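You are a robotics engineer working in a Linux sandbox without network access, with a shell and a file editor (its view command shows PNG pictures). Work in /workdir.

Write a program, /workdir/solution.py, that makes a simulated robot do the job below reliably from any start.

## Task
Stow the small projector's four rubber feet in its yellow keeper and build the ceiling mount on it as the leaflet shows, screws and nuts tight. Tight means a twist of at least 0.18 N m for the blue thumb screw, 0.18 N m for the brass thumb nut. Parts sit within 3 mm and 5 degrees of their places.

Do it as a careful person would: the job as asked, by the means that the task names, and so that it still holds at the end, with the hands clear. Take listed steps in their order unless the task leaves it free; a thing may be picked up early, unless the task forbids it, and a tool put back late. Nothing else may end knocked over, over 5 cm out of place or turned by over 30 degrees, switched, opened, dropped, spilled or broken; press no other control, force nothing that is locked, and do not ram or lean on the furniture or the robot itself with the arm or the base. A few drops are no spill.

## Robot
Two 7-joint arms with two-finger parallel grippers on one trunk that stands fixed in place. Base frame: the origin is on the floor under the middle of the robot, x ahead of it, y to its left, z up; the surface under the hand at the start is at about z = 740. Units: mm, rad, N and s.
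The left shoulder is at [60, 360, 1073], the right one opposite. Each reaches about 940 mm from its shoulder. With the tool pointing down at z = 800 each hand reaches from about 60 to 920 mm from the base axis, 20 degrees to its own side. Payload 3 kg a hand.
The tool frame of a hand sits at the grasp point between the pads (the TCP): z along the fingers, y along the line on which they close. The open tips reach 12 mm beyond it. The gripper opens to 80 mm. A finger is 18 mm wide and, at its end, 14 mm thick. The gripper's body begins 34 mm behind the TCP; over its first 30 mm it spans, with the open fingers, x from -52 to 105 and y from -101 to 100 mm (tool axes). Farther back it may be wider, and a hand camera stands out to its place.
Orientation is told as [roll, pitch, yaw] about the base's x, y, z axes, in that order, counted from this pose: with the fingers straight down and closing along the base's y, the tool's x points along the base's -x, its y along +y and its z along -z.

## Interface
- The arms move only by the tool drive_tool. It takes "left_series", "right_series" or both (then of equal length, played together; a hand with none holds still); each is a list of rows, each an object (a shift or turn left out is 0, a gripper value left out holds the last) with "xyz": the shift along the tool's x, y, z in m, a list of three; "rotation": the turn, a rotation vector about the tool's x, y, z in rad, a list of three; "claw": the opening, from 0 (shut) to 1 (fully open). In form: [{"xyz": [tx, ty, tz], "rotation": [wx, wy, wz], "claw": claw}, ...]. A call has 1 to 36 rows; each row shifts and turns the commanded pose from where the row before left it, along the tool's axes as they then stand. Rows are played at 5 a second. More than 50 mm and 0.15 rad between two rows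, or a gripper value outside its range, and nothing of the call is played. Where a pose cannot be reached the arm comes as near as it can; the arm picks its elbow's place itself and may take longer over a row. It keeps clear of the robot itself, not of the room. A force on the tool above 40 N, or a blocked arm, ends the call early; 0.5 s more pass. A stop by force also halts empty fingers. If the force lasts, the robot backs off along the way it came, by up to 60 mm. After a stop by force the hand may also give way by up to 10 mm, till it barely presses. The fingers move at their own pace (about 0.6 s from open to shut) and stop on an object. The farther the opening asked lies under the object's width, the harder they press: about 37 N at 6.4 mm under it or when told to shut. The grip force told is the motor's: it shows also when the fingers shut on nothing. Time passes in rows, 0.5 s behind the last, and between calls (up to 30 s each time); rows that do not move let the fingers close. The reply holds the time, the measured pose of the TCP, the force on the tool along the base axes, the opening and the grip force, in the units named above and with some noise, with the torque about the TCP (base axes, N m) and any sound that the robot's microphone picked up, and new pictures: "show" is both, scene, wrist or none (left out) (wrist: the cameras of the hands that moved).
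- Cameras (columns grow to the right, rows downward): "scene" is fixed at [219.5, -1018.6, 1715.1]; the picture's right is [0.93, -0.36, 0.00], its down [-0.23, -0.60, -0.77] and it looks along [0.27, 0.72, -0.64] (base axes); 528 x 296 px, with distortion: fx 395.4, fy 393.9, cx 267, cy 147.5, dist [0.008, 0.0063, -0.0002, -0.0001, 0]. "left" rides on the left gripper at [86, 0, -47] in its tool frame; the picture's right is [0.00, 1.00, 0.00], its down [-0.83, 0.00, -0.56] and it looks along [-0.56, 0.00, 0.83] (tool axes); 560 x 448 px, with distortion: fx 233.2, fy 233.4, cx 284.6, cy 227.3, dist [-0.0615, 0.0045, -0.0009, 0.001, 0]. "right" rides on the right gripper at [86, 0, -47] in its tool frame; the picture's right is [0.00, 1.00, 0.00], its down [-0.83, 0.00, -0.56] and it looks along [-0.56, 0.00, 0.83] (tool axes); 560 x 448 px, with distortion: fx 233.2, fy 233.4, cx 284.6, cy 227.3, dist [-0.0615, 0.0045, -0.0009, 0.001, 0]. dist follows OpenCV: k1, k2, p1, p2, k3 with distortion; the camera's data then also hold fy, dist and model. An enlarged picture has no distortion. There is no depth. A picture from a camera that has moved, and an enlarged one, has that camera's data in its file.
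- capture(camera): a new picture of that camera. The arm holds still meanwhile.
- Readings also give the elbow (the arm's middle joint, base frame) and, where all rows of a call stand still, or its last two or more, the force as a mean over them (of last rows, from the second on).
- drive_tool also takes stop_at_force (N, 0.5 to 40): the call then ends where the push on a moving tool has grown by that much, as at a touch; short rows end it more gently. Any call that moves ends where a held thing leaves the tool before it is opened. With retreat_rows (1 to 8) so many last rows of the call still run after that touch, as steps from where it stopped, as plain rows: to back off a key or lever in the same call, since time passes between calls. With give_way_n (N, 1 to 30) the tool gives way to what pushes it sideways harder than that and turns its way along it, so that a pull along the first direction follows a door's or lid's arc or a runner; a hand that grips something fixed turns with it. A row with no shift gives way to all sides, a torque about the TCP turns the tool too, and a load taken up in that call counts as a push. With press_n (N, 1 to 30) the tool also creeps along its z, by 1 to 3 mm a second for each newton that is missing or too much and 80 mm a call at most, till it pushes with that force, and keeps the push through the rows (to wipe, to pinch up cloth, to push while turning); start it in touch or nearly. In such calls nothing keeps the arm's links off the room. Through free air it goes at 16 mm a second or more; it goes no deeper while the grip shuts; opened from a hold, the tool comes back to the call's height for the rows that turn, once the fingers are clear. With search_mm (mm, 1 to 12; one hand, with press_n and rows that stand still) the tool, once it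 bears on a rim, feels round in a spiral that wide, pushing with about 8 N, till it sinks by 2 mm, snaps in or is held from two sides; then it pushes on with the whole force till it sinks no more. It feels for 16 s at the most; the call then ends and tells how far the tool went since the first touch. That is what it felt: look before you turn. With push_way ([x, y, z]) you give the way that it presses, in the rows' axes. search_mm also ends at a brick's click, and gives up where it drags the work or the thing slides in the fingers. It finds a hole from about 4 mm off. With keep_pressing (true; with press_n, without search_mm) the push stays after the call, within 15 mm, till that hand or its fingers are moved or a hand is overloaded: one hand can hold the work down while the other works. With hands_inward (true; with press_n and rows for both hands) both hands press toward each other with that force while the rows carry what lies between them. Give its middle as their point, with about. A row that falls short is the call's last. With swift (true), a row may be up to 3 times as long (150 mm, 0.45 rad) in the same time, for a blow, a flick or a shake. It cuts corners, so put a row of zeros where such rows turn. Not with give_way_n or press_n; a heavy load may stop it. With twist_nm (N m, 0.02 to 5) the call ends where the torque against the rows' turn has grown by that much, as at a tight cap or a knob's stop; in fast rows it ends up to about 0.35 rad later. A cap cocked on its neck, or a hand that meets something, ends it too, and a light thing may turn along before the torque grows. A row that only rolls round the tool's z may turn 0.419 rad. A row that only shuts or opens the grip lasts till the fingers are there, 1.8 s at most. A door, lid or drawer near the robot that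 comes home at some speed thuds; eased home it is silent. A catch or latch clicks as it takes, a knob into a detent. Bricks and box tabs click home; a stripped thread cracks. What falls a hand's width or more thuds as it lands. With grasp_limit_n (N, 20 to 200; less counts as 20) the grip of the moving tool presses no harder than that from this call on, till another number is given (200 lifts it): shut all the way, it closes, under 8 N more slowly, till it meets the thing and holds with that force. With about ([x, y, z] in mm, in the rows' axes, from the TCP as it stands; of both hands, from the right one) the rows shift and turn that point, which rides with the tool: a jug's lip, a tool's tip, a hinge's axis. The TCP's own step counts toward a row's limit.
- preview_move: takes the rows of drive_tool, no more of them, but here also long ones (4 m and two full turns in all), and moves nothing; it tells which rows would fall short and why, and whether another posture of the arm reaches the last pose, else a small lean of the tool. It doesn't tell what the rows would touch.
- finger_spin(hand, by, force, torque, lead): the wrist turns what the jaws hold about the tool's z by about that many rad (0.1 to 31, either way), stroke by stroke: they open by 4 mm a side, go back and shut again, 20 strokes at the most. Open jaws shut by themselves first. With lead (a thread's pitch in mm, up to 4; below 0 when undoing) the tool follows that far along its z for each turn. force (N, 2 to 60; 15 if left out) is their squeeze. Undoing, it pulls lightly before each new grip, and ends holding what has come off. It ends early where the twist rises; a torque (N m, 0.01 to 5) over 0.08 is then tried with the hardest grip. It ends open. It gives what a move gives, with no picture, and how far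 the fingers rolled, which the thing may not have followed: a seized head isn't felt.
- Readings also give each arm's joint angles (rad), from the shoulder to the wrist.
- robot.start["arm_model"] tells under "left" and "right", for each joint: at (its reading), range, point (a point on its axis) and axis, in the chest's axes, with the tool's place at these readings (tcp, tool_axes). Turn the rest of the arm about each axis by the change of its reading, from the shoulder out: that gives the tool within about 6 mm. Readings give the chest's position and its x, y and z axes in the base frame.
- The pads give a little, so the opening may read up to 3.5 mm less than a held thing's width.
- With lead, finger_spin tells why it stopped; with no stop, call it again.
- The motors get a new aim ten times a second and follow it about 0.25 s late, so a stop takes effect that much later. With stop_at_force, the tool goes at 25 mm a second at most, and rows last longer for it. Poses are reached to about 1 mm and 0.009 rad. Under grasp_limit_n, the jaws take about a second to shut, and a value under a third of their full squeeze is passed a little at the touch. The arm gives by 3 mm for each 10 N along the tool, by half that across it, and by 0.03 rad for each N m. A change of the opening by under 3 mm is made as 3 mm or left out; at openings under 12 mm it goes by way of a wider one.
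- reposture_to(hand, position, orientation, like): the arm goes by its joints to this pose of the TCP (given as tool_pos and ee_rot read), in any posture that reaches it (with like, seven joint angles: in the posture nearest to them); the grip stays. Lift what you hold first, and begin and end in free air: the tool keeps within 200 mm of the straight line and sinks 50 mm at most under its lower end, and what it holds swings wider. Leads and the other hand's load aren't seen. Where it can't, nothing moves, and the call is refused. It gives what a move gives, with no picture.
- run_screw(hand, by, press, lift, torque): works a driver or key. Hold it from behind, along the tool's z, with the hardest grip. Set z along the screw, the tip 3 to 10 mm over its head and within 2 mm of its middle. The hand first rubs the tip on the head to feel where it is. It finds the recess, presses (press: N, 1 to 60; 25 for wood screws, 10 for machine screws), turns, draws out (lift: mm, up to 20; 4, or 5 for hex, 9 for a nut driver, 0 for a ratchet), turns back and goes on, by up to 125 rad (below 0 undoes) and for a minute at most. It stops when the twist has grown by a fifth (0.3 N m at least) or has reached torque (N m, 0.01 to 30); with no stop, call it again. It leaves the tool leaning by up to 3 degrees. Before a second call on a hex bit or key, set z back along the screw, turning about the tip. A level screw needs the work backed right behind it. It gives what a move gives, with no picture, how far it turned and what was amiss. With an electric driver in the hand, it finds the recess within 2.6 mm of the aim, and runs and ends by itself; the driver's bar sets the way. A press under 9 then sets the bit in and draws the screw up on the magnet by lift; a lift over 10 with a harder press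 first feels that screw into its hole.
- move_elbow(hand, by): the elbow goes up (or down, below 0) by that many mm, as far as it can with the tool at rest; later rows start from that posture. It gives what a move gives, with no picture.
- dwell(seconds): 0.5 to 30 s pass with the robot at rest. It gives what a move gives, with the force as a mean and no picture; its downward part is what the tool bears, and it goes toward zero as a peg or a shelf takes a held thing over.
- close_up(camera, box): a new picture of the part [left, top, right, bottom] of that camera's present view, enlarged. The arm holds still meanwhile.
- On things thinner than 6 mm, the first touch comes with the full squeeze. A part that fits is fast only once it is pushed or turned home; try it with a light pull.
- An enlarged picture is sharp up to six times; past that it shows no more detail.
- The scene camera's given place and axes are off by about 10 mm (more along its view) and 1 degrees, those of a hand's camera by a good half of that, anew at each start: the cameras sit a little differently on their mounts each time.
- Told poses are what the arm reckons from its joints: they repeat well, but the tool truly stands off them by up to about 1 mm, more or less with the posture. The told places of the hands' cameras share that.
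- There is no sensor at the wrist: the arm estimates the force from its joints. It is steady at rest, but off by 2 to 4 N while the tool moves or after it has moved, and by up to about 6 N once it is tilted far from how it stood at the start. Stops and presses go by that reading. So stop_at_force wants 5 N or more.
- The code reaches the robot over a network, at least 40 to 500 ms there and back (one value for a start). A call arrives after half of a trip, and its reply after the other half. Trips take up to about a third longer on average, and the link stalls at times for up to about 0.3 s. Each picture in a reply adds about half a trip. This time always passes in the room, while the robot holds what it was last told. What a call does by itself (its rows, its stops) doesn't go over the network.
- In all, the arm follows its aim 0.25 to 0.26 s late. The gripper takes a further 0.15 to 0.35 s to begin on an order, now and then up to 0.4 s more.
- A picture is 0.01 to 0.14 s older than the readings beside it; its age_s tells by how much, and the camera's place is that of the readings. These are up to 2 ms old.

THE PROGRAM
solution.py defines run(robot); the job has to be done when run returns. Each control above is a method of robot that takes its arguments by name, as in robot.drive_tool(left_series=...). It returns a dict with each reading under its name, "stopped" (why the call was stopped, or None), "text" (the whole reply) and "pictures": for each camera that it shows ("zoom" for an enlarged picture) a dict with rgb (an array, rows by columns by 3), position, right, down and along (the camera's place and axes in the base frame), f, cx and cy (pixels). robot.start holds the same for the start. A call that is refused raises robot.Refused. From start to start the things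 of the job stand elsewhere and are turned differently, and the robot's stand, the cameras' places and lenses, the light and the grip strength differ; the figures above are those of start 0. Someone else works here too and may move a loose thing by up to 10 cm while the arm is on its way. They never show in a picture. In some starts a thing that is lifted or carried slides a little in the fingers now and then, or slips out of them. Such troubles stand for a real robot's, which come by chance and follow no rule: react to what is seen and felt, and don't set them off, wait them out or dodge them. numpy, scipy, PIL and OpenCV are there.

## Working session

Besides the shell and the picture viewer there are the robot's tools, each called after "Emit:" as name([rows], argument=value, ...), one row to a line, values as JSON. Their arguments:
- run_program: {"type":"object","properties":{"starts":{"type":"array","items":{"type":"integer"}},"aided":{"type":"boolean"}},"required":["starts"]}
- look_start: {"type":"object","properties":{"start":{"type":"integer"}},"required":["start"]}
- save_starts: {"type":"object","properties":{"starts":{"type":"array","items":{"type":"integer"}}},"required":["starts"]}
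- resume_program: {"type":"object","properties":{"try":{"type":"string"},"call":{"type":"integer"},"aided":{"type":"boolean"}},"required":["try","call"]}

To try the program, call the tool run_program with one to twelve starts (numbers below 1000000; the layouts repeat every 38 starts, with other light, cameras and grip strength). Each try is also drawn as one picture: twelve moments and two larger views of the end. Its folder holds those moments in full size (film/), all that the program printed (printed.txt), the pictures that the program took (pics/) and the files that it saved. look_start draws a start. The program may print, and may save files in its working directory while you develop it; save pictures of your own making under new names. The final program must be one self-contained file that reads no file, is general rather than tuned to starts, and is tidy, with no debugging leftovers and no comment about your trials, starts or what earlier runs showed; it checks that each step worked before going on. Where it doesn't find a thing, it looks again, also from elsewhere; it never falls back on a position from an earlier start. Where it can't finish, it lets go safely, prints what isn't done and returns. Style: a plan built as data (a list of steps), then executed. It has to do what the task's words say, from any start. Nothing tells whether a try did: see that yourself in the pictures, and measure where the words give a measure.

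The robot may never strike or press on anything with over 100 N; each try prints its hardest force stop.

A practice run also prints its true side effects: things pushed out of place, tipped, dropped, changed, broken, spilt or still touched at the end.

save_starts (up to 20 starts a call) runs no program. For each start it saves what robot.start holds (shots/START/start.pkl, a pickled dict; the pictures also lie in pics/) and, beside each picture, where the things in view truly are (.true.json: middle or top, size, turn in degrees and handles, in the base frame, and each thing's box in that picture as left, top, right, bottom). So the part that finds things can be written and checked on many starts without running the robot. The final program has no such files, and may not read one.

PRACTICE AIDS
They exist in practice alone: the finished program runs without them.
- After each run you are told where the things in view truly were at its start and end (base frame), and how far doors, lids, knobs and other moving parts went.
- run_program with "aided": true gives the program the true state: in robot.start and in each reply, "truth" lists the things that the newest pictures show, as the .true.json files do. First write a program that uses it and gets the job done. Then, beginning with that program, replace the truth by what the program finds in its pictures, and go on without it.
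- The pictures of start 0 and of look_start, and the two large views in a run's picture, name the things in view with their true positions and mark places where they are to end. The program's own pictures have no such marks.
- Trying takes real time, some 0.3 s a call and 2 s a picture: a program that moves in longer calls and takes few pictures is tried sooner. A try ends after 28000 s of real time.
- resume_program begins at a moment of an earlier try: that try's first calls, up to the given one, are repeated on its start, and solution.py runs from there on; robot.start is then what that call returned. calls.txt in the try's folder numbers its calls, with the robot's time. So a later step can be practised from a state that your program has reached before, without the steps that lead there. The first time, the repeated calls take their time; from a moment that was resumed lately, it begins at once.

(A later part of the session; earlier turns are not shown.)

```bash
cd /workdir && cat src/c_vision.py src/d_arm.py src/e_hand.py
```

```text
# ------------------------------------------------------------------------------------------------ vision

Fit = namedtuple('Fit', 'pose support count information')


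# Each colour as the means and spreads of its hues (see below), counted from those of the table's wood.
COLOURS = [('wood', (0, 0, -0.05), (0.04, 0.07, 0.5)), ('wood', (-0.04, 0.09, -0.3), (0.03, 0.05, 0.3)),
           ('white', (-0.155, 0.285, 0.3), (0.035, 0.05, 0.28)), ('white', (-0.1, 0.2, 0.05), (0.035, 0.05, 0.3)),
           ('grey', (-0.22, 0.38, -0.2), (0.035, 0.04, 0.22)), ('dark', (-0.18, 0.38, -1.1), (0.07, 0.09, 0.35)),
           ('dark', (0, 0.05, -1.9), (0.1, 0.2, 0.35)), ('yellow', (0.08, -0.75, -0.2), (0.12, 0.3, 0.7)),
           ('blue', (-0.7, 1.1, -0.6), (0.25, 0.28, 0.6)), ('red', (1.0, 0.22, -0.9), (0.28, 0.16, 0.5))]
SHRINK = 3  # colours are judged in a picture this much smaller
SIZE_DOUBT = 0.1  # a model may be this much too large or small, which makes it seem nearer or farther


def hues(rgb):
    """For each pixel the logarithms of red over green, of blue over green, and of green."""
    red, green, blue = np.moveaxis(np.log(rgb.astype(np.float32) + 4), -1, 0)
    return np.stack([red - green, blue - green, green], -1)


class View:
    """An undistorted picture with its camera's pose, the solids of the hand that took it and its hues of wood."""

    def __init__(self, picture, pose, hand=Solids(), wood=0.0):
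        self.rgb = np.ascontiguousarray(picture['rgb'])
        self.focal, self.centre = picture['f'], np.array([picture['cx'], picture['cy']])
        self.size = np.array(self.rgb.shape[1::-1])
        self.pose, self.hand, self.wood = pose, hand, wood
        self.cache = {}

    @property
    def eye(self):
        return self.pose[:3, 3]

    def project(self, points):
        local = (np.asarray(points, float) - self.eye) @ self.pose[:3, :3]
        return self.centre + self.focal * local[..., :2] / np.maximum(local[..., 2:], 1.0)

    def scale(self, point):
        """Pixels to the mm at a point."""
        return self.focal / max((point - self.eye) @ self.pose[:3, 2], 20.0)

    def inside(self, pixels, border=3):
        return ((pixels >= border) & (pixels <= self.size - 1 - border)).all(-1)

    def share(self, colour):
        """How likely each pixel of the small picture has a colour."""
        if 'colours' not in self.cache:
            small = cv2.resize(self.rgb, None, fx=1 / SHRINK, fy=1 / SHRINK, interpolation=cv2.INTER_AREA)
            found = hues(small) - self.wood
            odds = np.array([(1 + (((found - mean) / spread) ** 2).sum(-1) / 8) ** -5.5 / np.prod(spread) ** 0.5
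                             for _, mean, spread in COLOURS], np.float32)
            self.cache['colours'] = odds / (odds.sum(0) + 0.02)
        return self.cache['colours'][[name == colour for name, _, _ in COLOURS]].sum(0)

    def small_lens(self):
        """The matrix that takes a direction (base axes) to its pixel in the small picture."""
        x, y = self.centre - (SHRINK - 1) / 2
        return np.array([[self.focal, 0, x], [0, self.focal, y], [0, 0, SHRINK]]) @ self.pose[:3, :3].T

    def heights(self, solids):
        """For each pixel of the small picture, the height at which its ray meets the solids (0 where it doesn't)."""
        key = solids.poses.tobytes() + self.pose.tobytes()
        if key not in self.cache:
            found = np.zeros(self.share('wood').shape, np.float32)
            pixels = self.project(solids.hulls()) / SHRINK
            boxes = np.clip([pixels.min(1) - 3, pixels.max(1) + 4], 0, found.shape[::-1]).astype(int)
            for k in np.flatnonzero((boxes[1] > boxes[0]).all(1)):
                rows, columns = np.mgrid[boxes[0, k, 1]:boxes[1, k, 1], boxes[0, k, 0]:boxes[1, k, 0]].reshape(2, -1)
                rays = unit(np.c_[columns, rows, np.ones(len(rows))] @ np.linalg.inv(self.small_lens()).T)
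                length = Solids(solids.poses[k], solids.sizes[k]).hits(self.eye, self.eye + rays, -2.0)
                height = np.where(np.isfinite(length), self.eye[2] + np.minimum(length, 1e4) * rays[:, 2], 0)
                found[rows, columns] = np.maximum(found[rows, columns], height)
            self.cache[key] = found if found.any() else 0.0
        return self.cache[key]

    def contrast(self, pixels, normals, blur):
        """Relative colour step across the given normals (one for each row of pixels)."""
        if blur not in self.cache:
            image = self.rgb.astype(np.float32)
            light = cv2.GaussianBlur(image.mean(-1), (0, 0), 4 + 2 * blur) + 14
            smooth = cv2.GaussianBlur(image, (0, 0), blur)
            gx, gy = (cv2.Sobel(smooth, -1, *d, scale=np.hypot(blur, 0.9) * 2.5 / 8) for d in ((1, 0), (0, 1)))
            self.cache[blur] = np.dstack([(gx * gx - gy * gy).mean(-1), 2 * (gx * gy).mean(-1)]) / light[..., None] ** 2
        tensor = cv2.remap(self.cache[blur], pixels.astype(np.float32), None, cv2.INTER_LINEAR)
        nx, ny = normals[:, :1], normals[:, 1:]
        return np.sqrt(np.maximum(tensor[..., 0] * (nx * nx - ny * ny) + tensor[..., 1] * 2 * nx * ny, 0))

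    def edges(self, shape, pose, blockers, most=450):
        """The model's edge points and tangents (model frame) that this picture can show."""
        points, tangents = shape.facing(apply(inverse(pose), self.eye))
        world = apply(pose, points)
        keep = np.flatnonzero(self.inside(self.project(world), 5))
        if len(keep) > most:
            keep = keep[np.linspace(0, len(keep) - 1, most).astype(int)]
        if len(keep):
            middle = world[keep].mean(0)
            span = np.linalg.norm(world[keep] - middle, axis=1).max()
            others = blockers + self.hand
            line = middle + np.linspace(0, 1, 24)[:, None] * (self.eye - middle)
            close = others.distances(line).min(1) < span + 12
            others = Solids(others.poses[close], others.sizes[close])
            keep = keep[(shape.solids.moved(pose) + others).hits(self.eye, world[keep]) > 0.999]
        return points[keep], tangents[keep]

    def normals(self, points, tangents):
        pixels = self.project(points)
        way = unit(self.project(points + 0.05 * tangents) - pixels)
        return pixels, np.c_[-way[:, 1], way[:, 0]]

    def match(self, pixels, normals, reach):
        """The likeliest edge within reach (pixels) along each normal: its offset and a weight."""
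        offsets = np.arange(-int(reach) - 2, int(reach) + 3)
        line = pixels[:, None] + offsets[:, None] * normals[:, None]
        aside = 2.0 * normals[:, None, ::-1] * [-1, 1]
        profile = sum(self.contrast(line + k * aside, normals, 1.0) for k in (-1, 0, 1)) / 3
        left, mid, right = profile[:, :-2], profile[:, 1:-1], profile[:, 2:]
        firm = np.clip(mid - 0.02, 0, None) / (mid + 0.09) * ((mid >= left) & (mid > right))
        k = (firm * np.exp(-0.5 * (offsets[1:-1] / (0.8 * reach)) ** 2)).argmax(1)
        left, mid, right, firm = (a[np.arange(len(k)), k] for a in (left, mid, right, firm))
        return offsets[1:-1][k] + np.clip(0.5 * (right - left) / (2 * mid - left - right + 1e-9), -0.5, 0.5), firm

    def best_shift(self, pixels, normals, reach):
        """The shift of a whole set of edge points, up to reach (pixels), that covers the most edges."""
        best, step = np.zeros(2), max(reach / 12, 1.0)
        pixels, normals = pixels[::1 + len(pixels) // 200], normals[::1 + len(pixels) // 200]
        steps = np.arange(-np.ceil(reach / step), np.ceil(reach / step) + 1) * step
        shifts = np.stack(np.meshgrid(steps, steps), -1).reshape(-1, 2)
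        step_up = self.contrast(pixels[:, None] + shifts, normals, 1.0 if step < 1.6 else 2.5)
        score = (step_up / (step_up + 0.12)).mean(0) * (1 - 0.08 * dot(shifts, shifts) / reach ** 2)
        return best + shifts[score.argmax()]


def evidence(found):
    """Ranks fits of one thing in the same views: edges that show count for it, those that don't against it."""
    return found.count * (found.support - 0.3) if found.support > 0.3 else found.support - 0.3


def pixel_rates(view, points, centre):
    """How the pixels of points move with a shift of the body and a turn of it about centre (n x 2 x 6)."""
    axes = view.pose[:3, :3]
    local = (points - view.eye) @ axes
    by_shift = (axes.T[:2] - (local[:, :2] / local[:, 2:])[:, :, None] * axes[:, 2]) * view.focal / local[:, 2:, None]
    return np.dstack([by_shift, np.cross((points - centre)[:, None], by_shift)])


def fit(shape, pose, views, spread, blockers=Solids(), search=0.0, reach=1.5, play=0.25, axes=np.eye(3)):
    """Fit a model's pose to the edges in some views.

    spread: how far (mm and rad, along and about the axes) the truth may be from the given pose; search: the radius in mm
    of a first search for the whole outline; reach: the radius of the search for each edge; play: how far
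    the views may disagree in mm.
    """
    first = pose
    pivot = apply(inverse(pose), np.mean([apply(pose, shape.solids.poses[:, :3, 3].mean(0))], axis=0))
    basis = np.kron(np.eye(2), axes)
    prior = basis @ np.diag(1 / np.asarray(spread, float) ** 2) @ basis.T

    def moved(pose, twist):
        centre = apply(pose, pivot)
        return frame(centre) @ from_twist(twist) @ frame(-centre) @ pose

    if search:
        matrix, pull = prior[:3, :3] * 0.25, np.zeros(3)
        for view in views:
            points, tangents = view.edges(shape, pose, blockers)
            if len(points) > 12:
                world = apply(pose, points)
                scale = view.scale(world.mean(0))
                found = view.best_shift(*view.normals(world, tangents @ pose[:3, :3].T), search * scale)
                rate = pixel_rates(view, world.mean(0)[None], world.mean(0))[0, :, :3]
                weight = 1 / (1 + 0.3 * scale) ** 2
                matrix, pull = matrix + weight * rate.T @ rate, pull + weight * rate.T @ found
        pose = frame(np.linalg.solve(matrix, pull)) @ pose

    drift = np.zeros((len(views), 3))
    size = 6 + drift.size
    for stage, share in enumerate((1.0, 0.7, 0.45, 0.25, 0.1, 0.0)):
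        if stage in (0, 2, 4):
            seen = [view.edges(shape, frame(d) @ pose, blockers) for view, d in zip(views, drift)]
        centre = apply(pose, pivot)
        rates, offsets, weights, widths = [], [], [], []
        held = np.eye(size) / play ** 2
        held[:6, :6] = prior
        for k, (view, (points, tangents)) in enumerate(zip(views, seen)):
            if len(points) > 5:
                world = apply(pose, points) + drift[k]
                pixels, normals = view.normals(world, tangents @ pose[:3, :3].T)
                width = max(reach * share * view.scale(centre), 2.0 + 1.5 * share)
                offset, weight = view.match(pixels, normals, width)
                rate, own = np.zeros((len(world), size)), slice(6 + 3 * k, 9 + 3 * k)
                rate[:, :6] = np.einsum('ni,nij->nj', normals, pixel_rates(view, world, centre))
                rate[:, own] = rate[:, :3]
                deep = (world.mean(0) - view.eye) * SIZE_DOUBT / (np.linalg.norm(world.std(0)) + 1)
                held[own, own] = np.linalg.inv(play ** 2 * np.eye(3) + np.outer(deep, deep))
                rates.append(rate), offsets.append(offset), weights.append(weight)
                widths.append(np.full(len(world), width))
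        if not rates:
            return Fit(first, 0.0, 0, prior)
        rates, offsets, weights, widths = (np.concatenate(a) for a in (rates, offsets, weights, widths))
        gone = np.r_[centre - apply(first, pivot), to_twist(pose @ inverse(first))[3:], drift.ravel()]
        step = np.zeros(size)
        for soft in (0.6, 0.45, 0.35, 0.3):
            trust = weights / (1 + ((offsets - rates @ step) / (soft * widths)) ** 2) ** 2 / (1 + (widths / 3) ** 2)
            matrix = rates.T @ (rates * trust[:, None]) + held
            step = np.linalg.solve(matrix, rates.T @ (trust * offsets) - held @ gone)
        pose, drift = moved(pose, step[:6]), drift + step[6:].reshape(-1, 3)
    support = np.mean(np.minimum(weights / 0.5, 1) * np.exp(-0.5 * ((offsets - rates @ step) / 1.1) ** 2))
    return Fit(pose, support, len(offsets), np.linalg.inv(np.linalg.inv(matrix)[:6, :6]))


def calibrate(shape, pose, views):
    """Shift the cameras of one hand's views on their mount till all agree on a level model.

    Returns the shift of the camera, the model's pose and how many of the views bear them out.
    """
    told, first = [view.pose for view in views], pose
    doubt = np.diag([0.2] * 3 + [0.001] * 3) ** 2
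    spread = np.array([8, 8, 8, 0.01, 0.01, 0.01, 20, 20, 8, 0.002, 0.002, 0.1])
    x = np.zeros(12)
    for search, reach, slack in ((16, 3.0, 15), (4, 2.0, 5), (0, 1.0, 2)):
        fits = [fit(shape, pose, [view], np.array([1, 1, 1, 0.002, 0.002, 0.004]) * slack, Solids(), search, reach, 0.01)
                for view in views]
        middle = shape.solids.poses[:, :3, 3].mean(0)
        seen = [(camera, inverse(view.pose) @ found.pose,
                 found.support ** 2 * np.linalg.inv(np.linalg.cholesky(np.linalg.inv(found.information) + doubt)))
                for camera, view, found in zip(told, views, fits)]

        def errors(x):
            model = first @ from_twist(x[6:])
            found = [camera @ from_twist(x[:6]) @ local for camera, local, _ in seen]
            gaps = [np.r_[apply(each, middle) - apply(model, middle), to_twist(each @ inverse(model))[3:]] for each in found]
            return np.concatenate([weight @ gap for (_, _, weight), gap in zip(seen, gaps)] + [x / spread])

        for loss in ('soft_l1', 'cauchy'):
            x = least_squares(errors, x, x_scale=spread, loss=loss, f_scale=2.0).x
        pose = first @ from_twist(x[6:])
        for view, camera in zip(views, told):
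            view.pose = camera @ from_twist(x[:6])
    agreed = np.linalg.norm(errors(x)[:-12].reshape(-1, 6), axis=1) < 5
    return from_twist(x[:6]), pose, sum(agreed & np.array([found.support > 0.55 for found in fits]))
# -------------------------------------------------------------------------------------------- kinematics

def spin(axis, angle, v):
    c, s = np.cos(angle)[..., None], np.sin(angle)[..., None]
    return v * c + np.cross(axis, v) * s + axis * (v @ axis)[..., None] * (1 - c)


def angle_about(axis, a, b):
    return np.arctan2(np.cross(a, b) @ axis, dot(a, b) - (a @ axis) * (b @ axis))


def two_turns(first, second, p, q):
    """Both pairs of angles about two square axes that take p to q (second, then first); NaN where none does."""
    a, b = q @ first, p @ second
    rest = dot(p, p) - a * a - b * b
    rest = np.sqrt(np.where(rest >= 0, rest, np.nan)) * np.reshape([1, -1], (2,) + (1,) * rest.ndim)
    middle = a[..., None] * first + b[..., None] * second + rest[..., None] * np.cross(first, second)
    return angle_about(first, middle, q), angle_about(second, p, middle)


class Arm:
    """A seven-joint arm whose first three axes meet in the shoulder and whose fifth and sixth in the wrist."""

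    def __init__(self, model, chest):
        self.zero = np.array(model['at'])
        self.low, self.high = np.array(model['range']).T
        self.points, self.axes = apply(chest, model['point']), unit(model['axis']) @ chest[:3, :3].T
        self.tool_at_zero = chest @ frame(model['tcp'], np.array(model['tool_axes']).T)
        self.shoulder, self.elbow, self.wrist = self.points[[1, 3, 5]]
        self.easy = np.array([0, 0.3, 0, 1.8, 0, 1.1, (self.low[6] + self.high[6]) / 2])

    def links(self, joints):
        """How each link has moved from the model's posture."""
        poses = [np.eye(4)]
        for k, (point, axis) in enumerate(zip(self.points, self.axes)):
            axes = rotation(axis, joints[..., k] - self.zero[k])
            poses.append(poses[-1] @ frame(point - axes @ point, axes))
        return poses[1:]

    def tool(self, joints):
        return self.links(joints)[6] @ self.tool_at_zero

    def balls(self, joints):
        """Spheres round the forearm and the wrist (postures x spheres x 4)."""
        links = self.links(joints)
        groups = [(3, [self.elbow + share * (self.wrist - self.elbow) for share in (0, 0.25, 0.5, 0.75)], 85),
                  (4, [self.wrist + side * self.axes[5] for side in (-80, -40, 0, 40, 80)], 60)]
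        found = [(np.array(points) @ np.swapaxes(links[k][:, :3, :3], 1, 2) + links[k][:, None, :3, 3], radius)
                 for k, points, radius in groups]
        return np.hstack([np.dstack([points, np.full(points.shape[:2], radius)]) for points, radius in found])

    def strain(self, joints):
        """A cost that grows towards the joints' limits and the stretched elbow; infinite beyond them."""
        room = np.minimum(joints - self.low, self.high - joints)
        room[..., 3] = np.minimum(room[..., 3], joints[..., 3] - 0.58)
        cost = (12 * np.maximum(0.45 - room, 0) ** 2 + [.1, .05, .15, .03, .12, .03, .05] * (joints - self.easy) ** 2).sum(-1)
        return np.where((room > 0.06).all(-1), cost, np.inf)

    def postures(self, poses, near=None, pull=0.0):
        """The easiest posture for each tool pose (pull weighs the way from the near one) and its cost."""
        e, s, w = self.axes, self.shoulder, self.wrist
        moves = poses @ inverse(self.tool_at_zero)
        last = np.linspace(self.low[6] + 0.1, self.high[6] - 0.1, np.clip(10000 // (len(poses) + 1), 56, 560)) - self.zero[6]
        shoulder = ((s - moves[:, :3, 3])[:, None] @ moves[:, :3, :3])
        shoulder = spin(e[6], last, shoulder - self.points[6]) + self.points[6] - w
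        upper, fore = s - self.elbow, w - self.elbow
        bend = (upper @ upper + fore @ fore - dot(shoulder, shoulder)) / (2 * np.linalg.norm(upper) * np.linalg.norm(fore))
        fourth = wrap(angle_about(e[3], fore, -upper) + np.pi - np.arccos(np.where(np.abs(bend) < 1, bend, np.nan)))
        fifth, sixth = two_turns(e[4], e[5], shoulder, spin(e[3], -fourth, upper) - fore)
        outer = self.in_range(np.stack(np.broadcast_arrays(fourth, fifth, sixth, last), -1), 3)
        valid = ((outer > self.low[3:]) & (outer < self.high[3:])).all(-1)
        which, outer = np.nonzero(valid)[1], outer[valid]
        seen = []
        for v in e[2], e[1]:
            for k in range(3, 7):
                v = spin(e[k], self.zero[k] - outer[:, k - 3], v)
            seen.append((moves[which, :3, :3] @ v[..., None])[..., 0])
        first, second = two_turns(e[0], e[1], np.broadcast_to(e[2], seen[0].shape), seen[0])
        third = angle_about(e[2], e[1], spin(e[1], -second, spin(e[0], -first, seen[1])))
        inner = self.in_range(np.stack([first, second, third], -1), 0).reshape(-1, 3)
        joints, which = np.c_[inner, np.vstack([outer, outer])], np.r_[which, which]
        cost = self.strain(joints) + (pull * ((joints - near) ** 2).sum(-1) if pull else 0)
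        order = np.argsort(-np.nan_to_num(cost, nan=np.inf, posinf=np.inf))
        best, costs = np.tile(self.easy, (len(poses), 1)), np.full(len(poses), np.inf)
        order = order[np.isfinite(cost[order])]
        best[which[order]], costs[which[order]] = joints[order], cost[order]
        return best, costs

    def posture(self, pose):
        return self.postures(pose[None])[0][0]

    def in_range(self, changes, first):
        span = slice(first, first + changes.shape[-1])
        middle = (self.low[span] + self.high[span]) / 2
        return middle + wrap(self.zero[span] + changes - middle)


# ------------------------------------------------------------------------------------------------- hands

class Setback(Exception):
    """A step did not go as planned and has to be thought over."""


class Blocked(Setback):
    """No clear way was found; nothing has moved."""


def camera_pose(picture):
    left, _, right = np.linalg.svd(np.array([picture['right'], picture['down'], picture['along']]).T)
    return frame(picture['position'], left @ right)


class Hand:
    """One arm with its gripper and camera."""

    def __init__(self, robot, side, readings):
        self.robot, self.side, self.readings = robot, side, readings
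        self.arm = Arm(readings['arm_model'][side], frame(readings['chest position'], np.array(readings['chest axes']).T))
        picture = readings['pictures'][side]
        self.mount = inverse(self.pose) @ camera_pose(picture)
        self.wide = View(picture, np.eye(4))
        self.bulge = picture['dist'][0]
        found = hues(picture['rgb']).reshape(-1, 3)
        self.wood = np.median(found[(found[:, 0] - found[:, 1] > 0.45) & (found[:, 2] > 3.9)], 0)
        self.aim = self.pose  # where the next rows are taken to start
        self.load = self.grip = self.hold = None  # the thing in the jaws, how it was taken and its pose in the tool
        outward = 1 if side == 'left' else -1
        self.home = self.arm.posture(frame([380, 470 * outward, 1100], DOWN))

    def reading(self, name):
        return np.array(self.readings[f'{self.side}_{name}'], float)

    @property
    def pose(self):
        return frame(self.reading('tool_pos'), Rotation.from_euler('xyz', self.reading('ee_rot')).as_matrix() @ DOWN)

    @property
    def joints(self):
        return self.reading('joint angles')

    @property
    def gap(self):
        return float(self.reading('finger_gap'))

    def call(self, control, **arguments):
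        try:
            reply = getattr(self.robot, control)(**arguments)
        except self.robot.Refused as refusal:
            raise Blocked(f'{control} was refused: {refusal}') from None
        self.readings.update(reply)
        if control in ('reposture_to', 'finger_spin') or reply.get('stopped') or 'press_n' in arguments:
            self.aim = self.pose
        if self.load:
            self.load.pose = self.pose @ self.hold
        return reply

    def play(self, rows, **options):
        """Play rows; tells why they were stopped, if they were."""
        for k in range(0, len(rows), 36):
            stopped = self.call('drive_tool', **{f'{self.side}_series': rows[k:k + 36]}, **options)['stopped']
            if stopped:
                return stopped

    def move(self, *poses, step=40.0, rest=0, **options):
        """Go through the poses in straight lines, step mm to the row, then stand still for some rows."""
        rows, here = [], between(self.aim, self.pose, 0.6)
        for pose in poses:
            first = here
            distance, angle = apart(first, pose)
            count = max(1, int(np.ceil(max(distance / step, angle / 0.13))))
            for k in range(1, count + 1):
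                there = between(first, pose, k / count)
                twist, here = to_twist(inverse(here) @ there), there
                rows.append({'xyz': (twist[:3] / 1000).tolist(), 'rotation': twist[3:].tolist()})
        self.aim = here
        stopped = self.play(rows + [{'xyz': [0, 0, 0]}] * rest, **options)
        if apart(self.aim, self.pose)[0] > 6:
            self.aim = self.pose
            return stopped or 'it fell short'
        return stopped

    def reposture(self, joints):
        pose = self.arm.tool(joints)
        angles = Rotation.from_matrix(pose[:3, :3] @ DOWN).as_euler('xyz')
        return self.call('reposture_to', hand=self.side, position=pose[:3, 3].tolist(), orientation=angles.tolist(),
                         like=joints.tolist())['stopped']

    def jaws(self, gap, **options):
        self.play([{'claw': float(np.clip(gap / 80, 0, 1))}], **options)

    def press(self, way, force, **options):
        """Creep along a direction until the tool pushes with a force."""
        self.play([{'xyz': [0, 0, 0]}] * 8, press_n=force, push_way=(way @ self.pose[:3, :3]).tolist(), **options)

    def zoom(self, box):
        picture = self.call('close_up', camera=self.side, box=[int(round(v)) for v in box])['pictures']['zoom']
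        return View(picture, self.pose @ self.mount, hand_solids(self.gap).moved(self.pose), self.wood)

    def panorama(self):
        """Enlarged views of all that the camera sees beyond the fingers."""
        tile = self.wide.size / 3
        return [self.zoom(np.r_[corner * tile, (corner + 1) * tile]) for corner in np.indices((3, 2)).reshape(2, -1).T]

    def look(self, point, radius):
        """An enlarged view of a ball in the room, or None where the camera does not face it."""
        local, lens = apply(inverse(self.pose @ self.mount), point), self.wide
        slope = local[:2] / max(local[2], 1.0)
        middle = lens.centre + lens.focal * slope * (1 + self.bulge * min(slope @ slope, 3))
        if not lens.inside(middle, 0):
            return None
        half = lens.size / 2 * np.clip(2 * radius * lens.focal / local[2] / lens.size[1], 1 / 6, 1)
        middle = np.clip(middle, half, lens.size - half)
        return self.zoom(np.r_[middle - half, middle + half])
```

```bash
cd /workdir && cat src/f_scene.py src/g_search.py src/i_plan.py src/l_run.py
```

```text
# ------------------------------------------------------------------------------------------------- scene

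class Thing:
    def __init__(self, kind, pose):
        self.kind, self.pose = kind, pose
        self.step = None  # the step that has put it in its place
        self.fast = False  # whether it has been pressed home or screwed tight there

    @property
    def solids(self):
        return self.kind.shape.solids.moved(self.pose)

    @property
    def middle(self):
        return apply(self.pose, self.kind.middle)


class Scene:
    """What is known of the things on the table."""

    def __init__(self, table):
        self.table = table
        self.things = []
        self.free = np.zeros((0, 2))  # points of the table that were seen bare
        self.outline = rectangle(2000, 2000)  # of the table, anticlockwise
        self.unknown = Solids()  # keeps the hands off what has not been found yet

    def all(self, kind):
        return [thing for thing in self.things if thing.kind is kind]

    @property
    def projector(self):
        return self.all(PROJECTOR)[0]

    def missing(self, kind):
        return STOCK[kind] - len(self.all(kind))

    def layer(self, height, near=200.0):
        """The room up to some height over the table, from some distance ahead of the robot on."""
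        return block((near, -2000, self.table - 60), (2000, 2000, self.table + height))

    def solids(self, *but):
        return sum((thing.solids for thing in self.things if thing not in but), self.layer(0, -200))

    def over_table(self, points, margin=0.0):
        inside = np.ones(len(points), bool)
        for corner, way in zip(self.outline, unit(np.roll(self.outline, -1, 0) - self.outline)):
            inside &= (points[:, :2] - corner) @ [-way[1], way[0]] > margin
        return inside

    def riders(self):
        """The things that stand on the projector."""
        local = [np.abs(apply(inverse(self.projector.pose), thing.middle) - [0, 0, 140]) for thing in self.things]
        return [thing for thing, place in zip(self.things, local)
                if (place < [130, 105, 60]).all() and thing.kind is not PROJECTOR]

    def place(self, thing, pose):
        if thing.kind is PROJECTOR:
            for rider in self.riders():
                rider.pose = pose @ inverse(thing.pose) @ rider.pose
        thing.pose = pose


# ------------------------------------------------------------------------------------------------ search

REGION = np.array([[270, -600], [1020, 620]])  # the part of the table that is searched


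class Volume:
    """How well some views agree on a colour in each cell of a box, leaving out what the known things hide."""

    CELL = 2.5

    def __init__(self, views, colour, low, high, things):
        self.low = np.array(low, float)
        count = ((np.array(high) - low) / self.CELL).astype(int) + 1
        levels = self.low[2] + self.CELL * np.arange(count[2])
        sums = np.zeros((count[2], count[1], count[0], 2), np.float32)
        for view in views:
            evidence, lens = np.log(0.08 + 0.92 * view.share(colour)), view.small_lens()
            cover = np.zeros_like(evidence) + view.heights(view.hand)
            for thing in things:
                cover = np.maximum(cover, view.heights(thing.solids) * (2 if thing.kind.colour == colour else 1))
            corners = np.c_[rectangle(0.5, 0.5) + 0.5, np.ones(4)] * [*evidence.shape[::-1], 1] @ np.linalg.inv(lens).T
            for level, height in zip(sums, levels):
                ground = view.eye + corners * (height - view.eye[2]) / np.minimum(corners[:, 2:], -1e-5)
                cells = (ground[:, :2] - self.low[:2]) / self.CELL
                (x0, y0), (x1, y1) = np.clip([cells.min(0), cells.max(0) + 1], 0, count[:2]).astype(int)
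                if x1 > x0 and y1 > y0 and height < view.eye[2] - 40:
                    origin = np.r_[self.low[:2] + self.CELL * np.array([x0, y0]), height] - view.eye
                    seen = (cover < height).astype(np.float32)
                    level[y0:y1, x0:x1] += cv2.warpPerspective(
                        cv2.merge([evidence * seen, seen]), lens @ np.c_[self.CELL * X, self.CELL * Y, origin],
                        (x1 - x0, y1 - y0), flags=cv2.INTER_LINEAR | cv2.WARP_INVERSE_MAP)
        sums[:, :, [0, -1]] = sums[:, [0, -1]] = sums[[0, -1]] = (-2, 1)
        # What few views show counts against a match, both inside a shape and around it.
        self.inner, self.outer = (np.exp((sums[..., 0] + doubt) / (sums[..., 1] + 0.5)).T for doubt in (-0.5, -0.25))

    def cells(self, points):
        index = np.clip(((points - self.low) / self.CELL + 0.5).astype(np.int32), 0, np.array(self.inner.shape) - 1)
        return tuple(np.moveaxis(index, -1, 0))

    def points(self, least):
        return self.low + self.CELL * np.argwhere(self.inner > least)

    def score(self, kind, poses, count=None):
        """How much more of the colour there is inside a kind's shape than around it, at each of some poses."""
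        turned, places = np.swapaxes(poses[:, :3, :3], 1, 2).astype(np.float32), poses[:, None, :3, 3].astype(np.float32)
        inner, outer = (values[self.cells(points[:count].astype(np.float32) @ turned + places)].mean(1)
                        for values, points in ((self.inner, kind.inner), (self.outer, kind.outer)))
        return inner - 0.75 * outer

    def climb(self, kind, poses, random, tilt):
        """Jog each pose to a better score nearby."""
        scores, centre = self.score(kind, poses), kind.inner.mean(0)
        spread = np.repeat([3 + kind.radius / 25, tilt], 3) * (1 if kind.grips else np.array([1, 1, 0, 0, 0, 1]))
        for share in (1, 1, 0.7, 0.5, 0.35, 0.25):
            jogs = random.normal(size=(len(poses) * 50, 6)) * spread * share
            tried = np.repeat(poses, 50, 0)
            axes = Rotation.from_rotvec(jogs[:, 3:]).as_matrix() @ tried[:, :3, :3]
            tried = frame(tried[:, :3, 3] + (tried[:, :3, :3] - axes) @ centre + jogs[:, :3], axes)
            found = self.score(kind, tried).reshape(-1, 50)
            better = found.max(1) > scores
            poses[better] = tried[found.argmax(1) + 50 * np.arange(len(poses))][better]
            scores = np.maximum(scores, found.max(1))
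        return poses, scores

    def guesses(self, kind, scene, random):
        """Poses, with their scores, that all lie at the place where the colour fits a kind best."""
        seeds, count = self.points(0.45), 40000
        seeds = seeds[scene.over_table(seeds)]
        if not len(seeds):
            return []
        attitudes, anchors, seeds = (a[random.integers(len(a), size=count)] for a in (kind.attitudes, kind.inner, seeds))
        poses = frame(seeds - (attitudes[:, :3, :3] @ anchors[..., None])[..., 0], attitudes[:, :3, :3])
        if not kind.grips:
            poses[:, 2, 3] = scene.table
        poses = poses[np.argsort(-self.score(kind, poses, 24))[:2000]]
        poses, scores = self.climb(kind, poses[np.argsort(-self.score(kind, poses))[:40]], random, 0.1)
        best, centre = poses[scores.argmax()], kind.inner.mean(0)
        poses = np.vstack([frame(apply(best, centre)) @ kind.attitudes @ frame(-centre), [best]])
        poses, scores = self.climb(kind, poses, random, 0.05)
        restful = (np.abs(poses[:, 2, None, :3] - np.array(kind.rests)[:, 2, :3]).max(-1) < 0.25).any(1)
        kept = []
        for k in np.argsort(-scores - 0.1 * restful):
            if scores[k] > scores.max() - 0.2 and all(twist_between(kind, poses[k], pose) > 0.4 for pose, _ in kept):
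                kept.append((poses[k], scores[k]))
        return kept

    def erase(self, solids):
        low, high = solids.bounds()
        box = tuple(slice(a, b + 1) for a, b in zip(self.cells(low.min(0) - 12), self.cells(high.max(0) + 12)))
        index = np.argwhere(self.inner[box] > 0.3) + [part.start for part in box]
        self.inner[tuple(index[solids.distance(self.low + self.CELL * index) < 10].T)] = 0.3


def twist_between(kind, a, b):
    """The angle between two poses of a kind, leaving out its symmetries."""
    if kind.round:
        return angle_between(a[:3, 2], b[:3, 2])
    return np.arccos(np.clip((np.einsum('ij,kij->k', a[:3, :3], (b @ kind.turns)[:, :3, :3]).max() - 1) / 2, -1, 1))


def measure(kind, poses, views, blockers, random):
    """The best fit of a kind's edges, begun from each of some rough poses at one place."""
    points = apply(poses[0], kind.balls[:, :3])
    worth = [(view.inside(view.project(points)) & ((blockers + view.hand).hits(view.eye, points) > 0.97)).mean()
             * view.scale(points.mean(0)) if view.inside(view.project(points)).any() else 0 for view in views]
    views = [views[k] for k in np.argsort(worth)[::-1][:4 if kind.round else 7] if worth[k] > 0]
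    spread = np.array([5, 5, 5, 0.15, 0.15, 0.15] if kind.grips else [8, 8, 0.5, 0.003, 0.003, 0.1])
    reach = 2.5 + kind.radius / 30

    fits = []
    for k in range(len(poses) + 24):
        pose = poses[k] if k < len(poses) else fits[k % 3 % len(fits)].pose
        if k >= len(poses):
            centre = apply(pose, kind.inner.mean(0))
            pose = frame(centre) @ from_twist(random.normal(size=6) * spread * 1.3) @ frame(-centre) @ pose
        fits = sorted(fits + [fit(kind.shape, pose, views, spread, blockers, 2.5 * reach, reach, 0.4)], key=evidence)[::-1]
        if k >= min(2, len(poses) - 1) and not min(0.015 * k, 0.4) < fits[0].support < 0.7:
            break
    sides = [np.eye(4)] + [frame(kind.inner.mean(0)) @ turn(X, np.pi) @ frame(-kind.inner.mean(0))] * kind.round
    return max((fit(kind.shape, fits[0].pose @ side, views, spread, blockers, 0.0, 1.8, 0.4) for side in sides), key=evidence)


def find(kind, count, views, scene, region, random):
    """Look for so many more things of a kind in a region (two corners); gives each find with its merit, best first."""
    top = 130 if kind in (LEAFLET, POST) or any(thing.step for thing in scene.things) else 55
    low, high = (np.r_[corner, scene.table + height] for corner, height in zip(region, (-3, top)))
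    volume = Volume(views, kind.colour, low, high, scene.things)
    found = []
    for _ in range(count + 6):
        guesses = volume.guesses(kind, scene, random)
        if not guesses or guesses[0][1] < 0.1 or sum(merit > kind.proof for merit, _ in found) >= count:
            break
        volume.erase(kind.shape.solids.moved(guesses[0][0]))
        best = measure(kind, [pose for pose, _ in guesses[:30]], views, scene.solids(), random)
        thing = Thing(kind, best.pose)
        merit = best.support * best.count / (best.count + 0.1 * len(kind.shape.edges))
        if kind.grips:
            gap = scene.solids().distance(apply(thing.pose, kind.shape.edges[:, :3])).min()
            merit *= 0.7 if gap < -4 or gap > 4 and kind.round else 1
        twins = [entry for entry in found if np.mean(entry[1].solids.distance(apply(thing.pose, kind.inner)) < 2) > 0.3]
        if all(merit > other for other, _ in twins):
            found = [entry for entry in found if entry not in twins] + [(merit, thing)]
    return sorted(found, key=lambda entry: -entry[0])


def find_projector(views, scene, random):
    """The projector's rough pose, going by its yellow keeper and its dark deck; None where they don't show."""
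    low, high = (np.r_[corner, scene.table + height] for corner, height in zip(REGION, (65, 100)))
    guesses = Volume(views, KEEPER.colour, low, high, []).guesses(KEEPER, scene, random)
    if guesses and guesses[0][1] > 0.25:
        both = guesses[0][0] @ frame(KEEPER.middle) @ HALVES @ frame(-KEEPER.middle)
        return both[Volume(views, PROJECTOR.colour, low, high, []).score(PROJECTOR, both).argmax()]


def map_table(views, scene):
    """Note where the table shows bare, and its outline."""
    low, high = (np.r_[corner, scene.table + side * Volume.CELL] for corner, side in zip(REGION, (-0.5, 1.6)))
    bare = (Volume(views, 'wood', low, high, []).inner[..., 1] > 0.45).astype(np.uint8)
    bare = cv2.morphologyEx(cv2.medianBlur(bare, 5), cv2.MORPH_OPEN, np.ones((5, 5)))
    _, labels, sizes, _ = cv2.connectedComponentsWithStats(bare)
    wood = np.argwhere(labels == 1 + sizes[1:, cv2.CC_STAT_AREA].argmax())
    scene.outline = low[:2] + Volume.CELL * cv2.convexHull(wood)[:, 0]
    scene.free = low[:2] + Volume.CELL * 6 * np.argwhere(cv2.erode(bare, np.ones((15, 15)))[::6, ::6])


# -------------------------------------------------------------------------------------------------- plan

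Step = namedtuple('Step', 'text kind seat marks depth way tight pitch slack square', defaults=(-Z, 0.0, 0.0, 1.5, False))
"""One part to bring to its seat (projector's frame).

marks: what it goes into or onto, each as the step that placed that thing (None for the projector) and a point;
depth and way: how far and whither it goes in; tight: the last stretch of that, which takes pressing or, with a pitch,
turning; slack: how much earlier it may stop; square: whether it has to be held along its axis.
"""


def build_plan():
    feet = [Step(f'stow rubber foot {k + 1} in the keeper', FOOT, shift(x, y, RING_FLOOR), [(None, (x, y, 88))], 5.8,
                 tight=3.0)
            for k, (x, y) in enumerate(RINGS)]
    spacers = [Step(f'set spacer {k + 1} in its socket', SPACER, shift(x, y, SOCKET_FLOOR), [(None, (x, y, 94))], 5.0,
                    slack=2.5)
               for k, (x, y) in enumerate(SOCKETS)]
    bores = [(spacer, (x, y, 107.5)) for spacer, (x, y) in zip(spacers, SOCKETS)]
    arms = [Step(f'lay arm {k + 1} on its spacers', ARM, half @ shift(STUD_X, 0, ARM_TOP), bores[2 * k:2 * k + 2], 2.5)
            for k, half in enumerate(HALVES)]
    screws = [Step(f'screw in thumb screw {k + 1}', SCREW, shift(x, y, ARM_TOP), [bores[k]], 21.5, tight=3.2, pitch=0.8, slack=2.0)
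              for k, (x, y) in enumerate(SOCKETS)]
    studs = [(arm, (x, 0, 120)) for arm, x in zip(arms, (STUD_X, -STUD_X))]
    disc = Step('lay the disc on the studs', DISC, shift(z=DISC_TOP), studs, 15.5, slack=2.5)
    nuts = [Step(f'screw on thumb nut {k + 1}', NUT, shift(*stud[1][:2], DISC_TOP), [stud], 12.5, tight=11.5, pitch=1.0, square=True)
            for k, stud in enumerate(studs)]
    cheeks = [(disc, (0, y, DISC_TOP + PIN_HEIGHT)) for y in (-CHEEK, CHEEK)]
    post = Step('set the drop post in the clevis', POST, shift(z=DISC_TOP), cheeks, 45.5, slack=2.5)
    pin = Step('push the locking pin in', PIN, frame(cheeks[0][1], rotation(X, np.pi / 2)), cheeks, 46.0, Y, slack=2.0)
    return feet + spacers + arms + screws + [disc] + nuts + [post, pin]


def run(robot):
    plan = build_plan()
    worker = Worker(robot)
    worker.survey()
    for step in plan:
        worker.carry_out(step)
```

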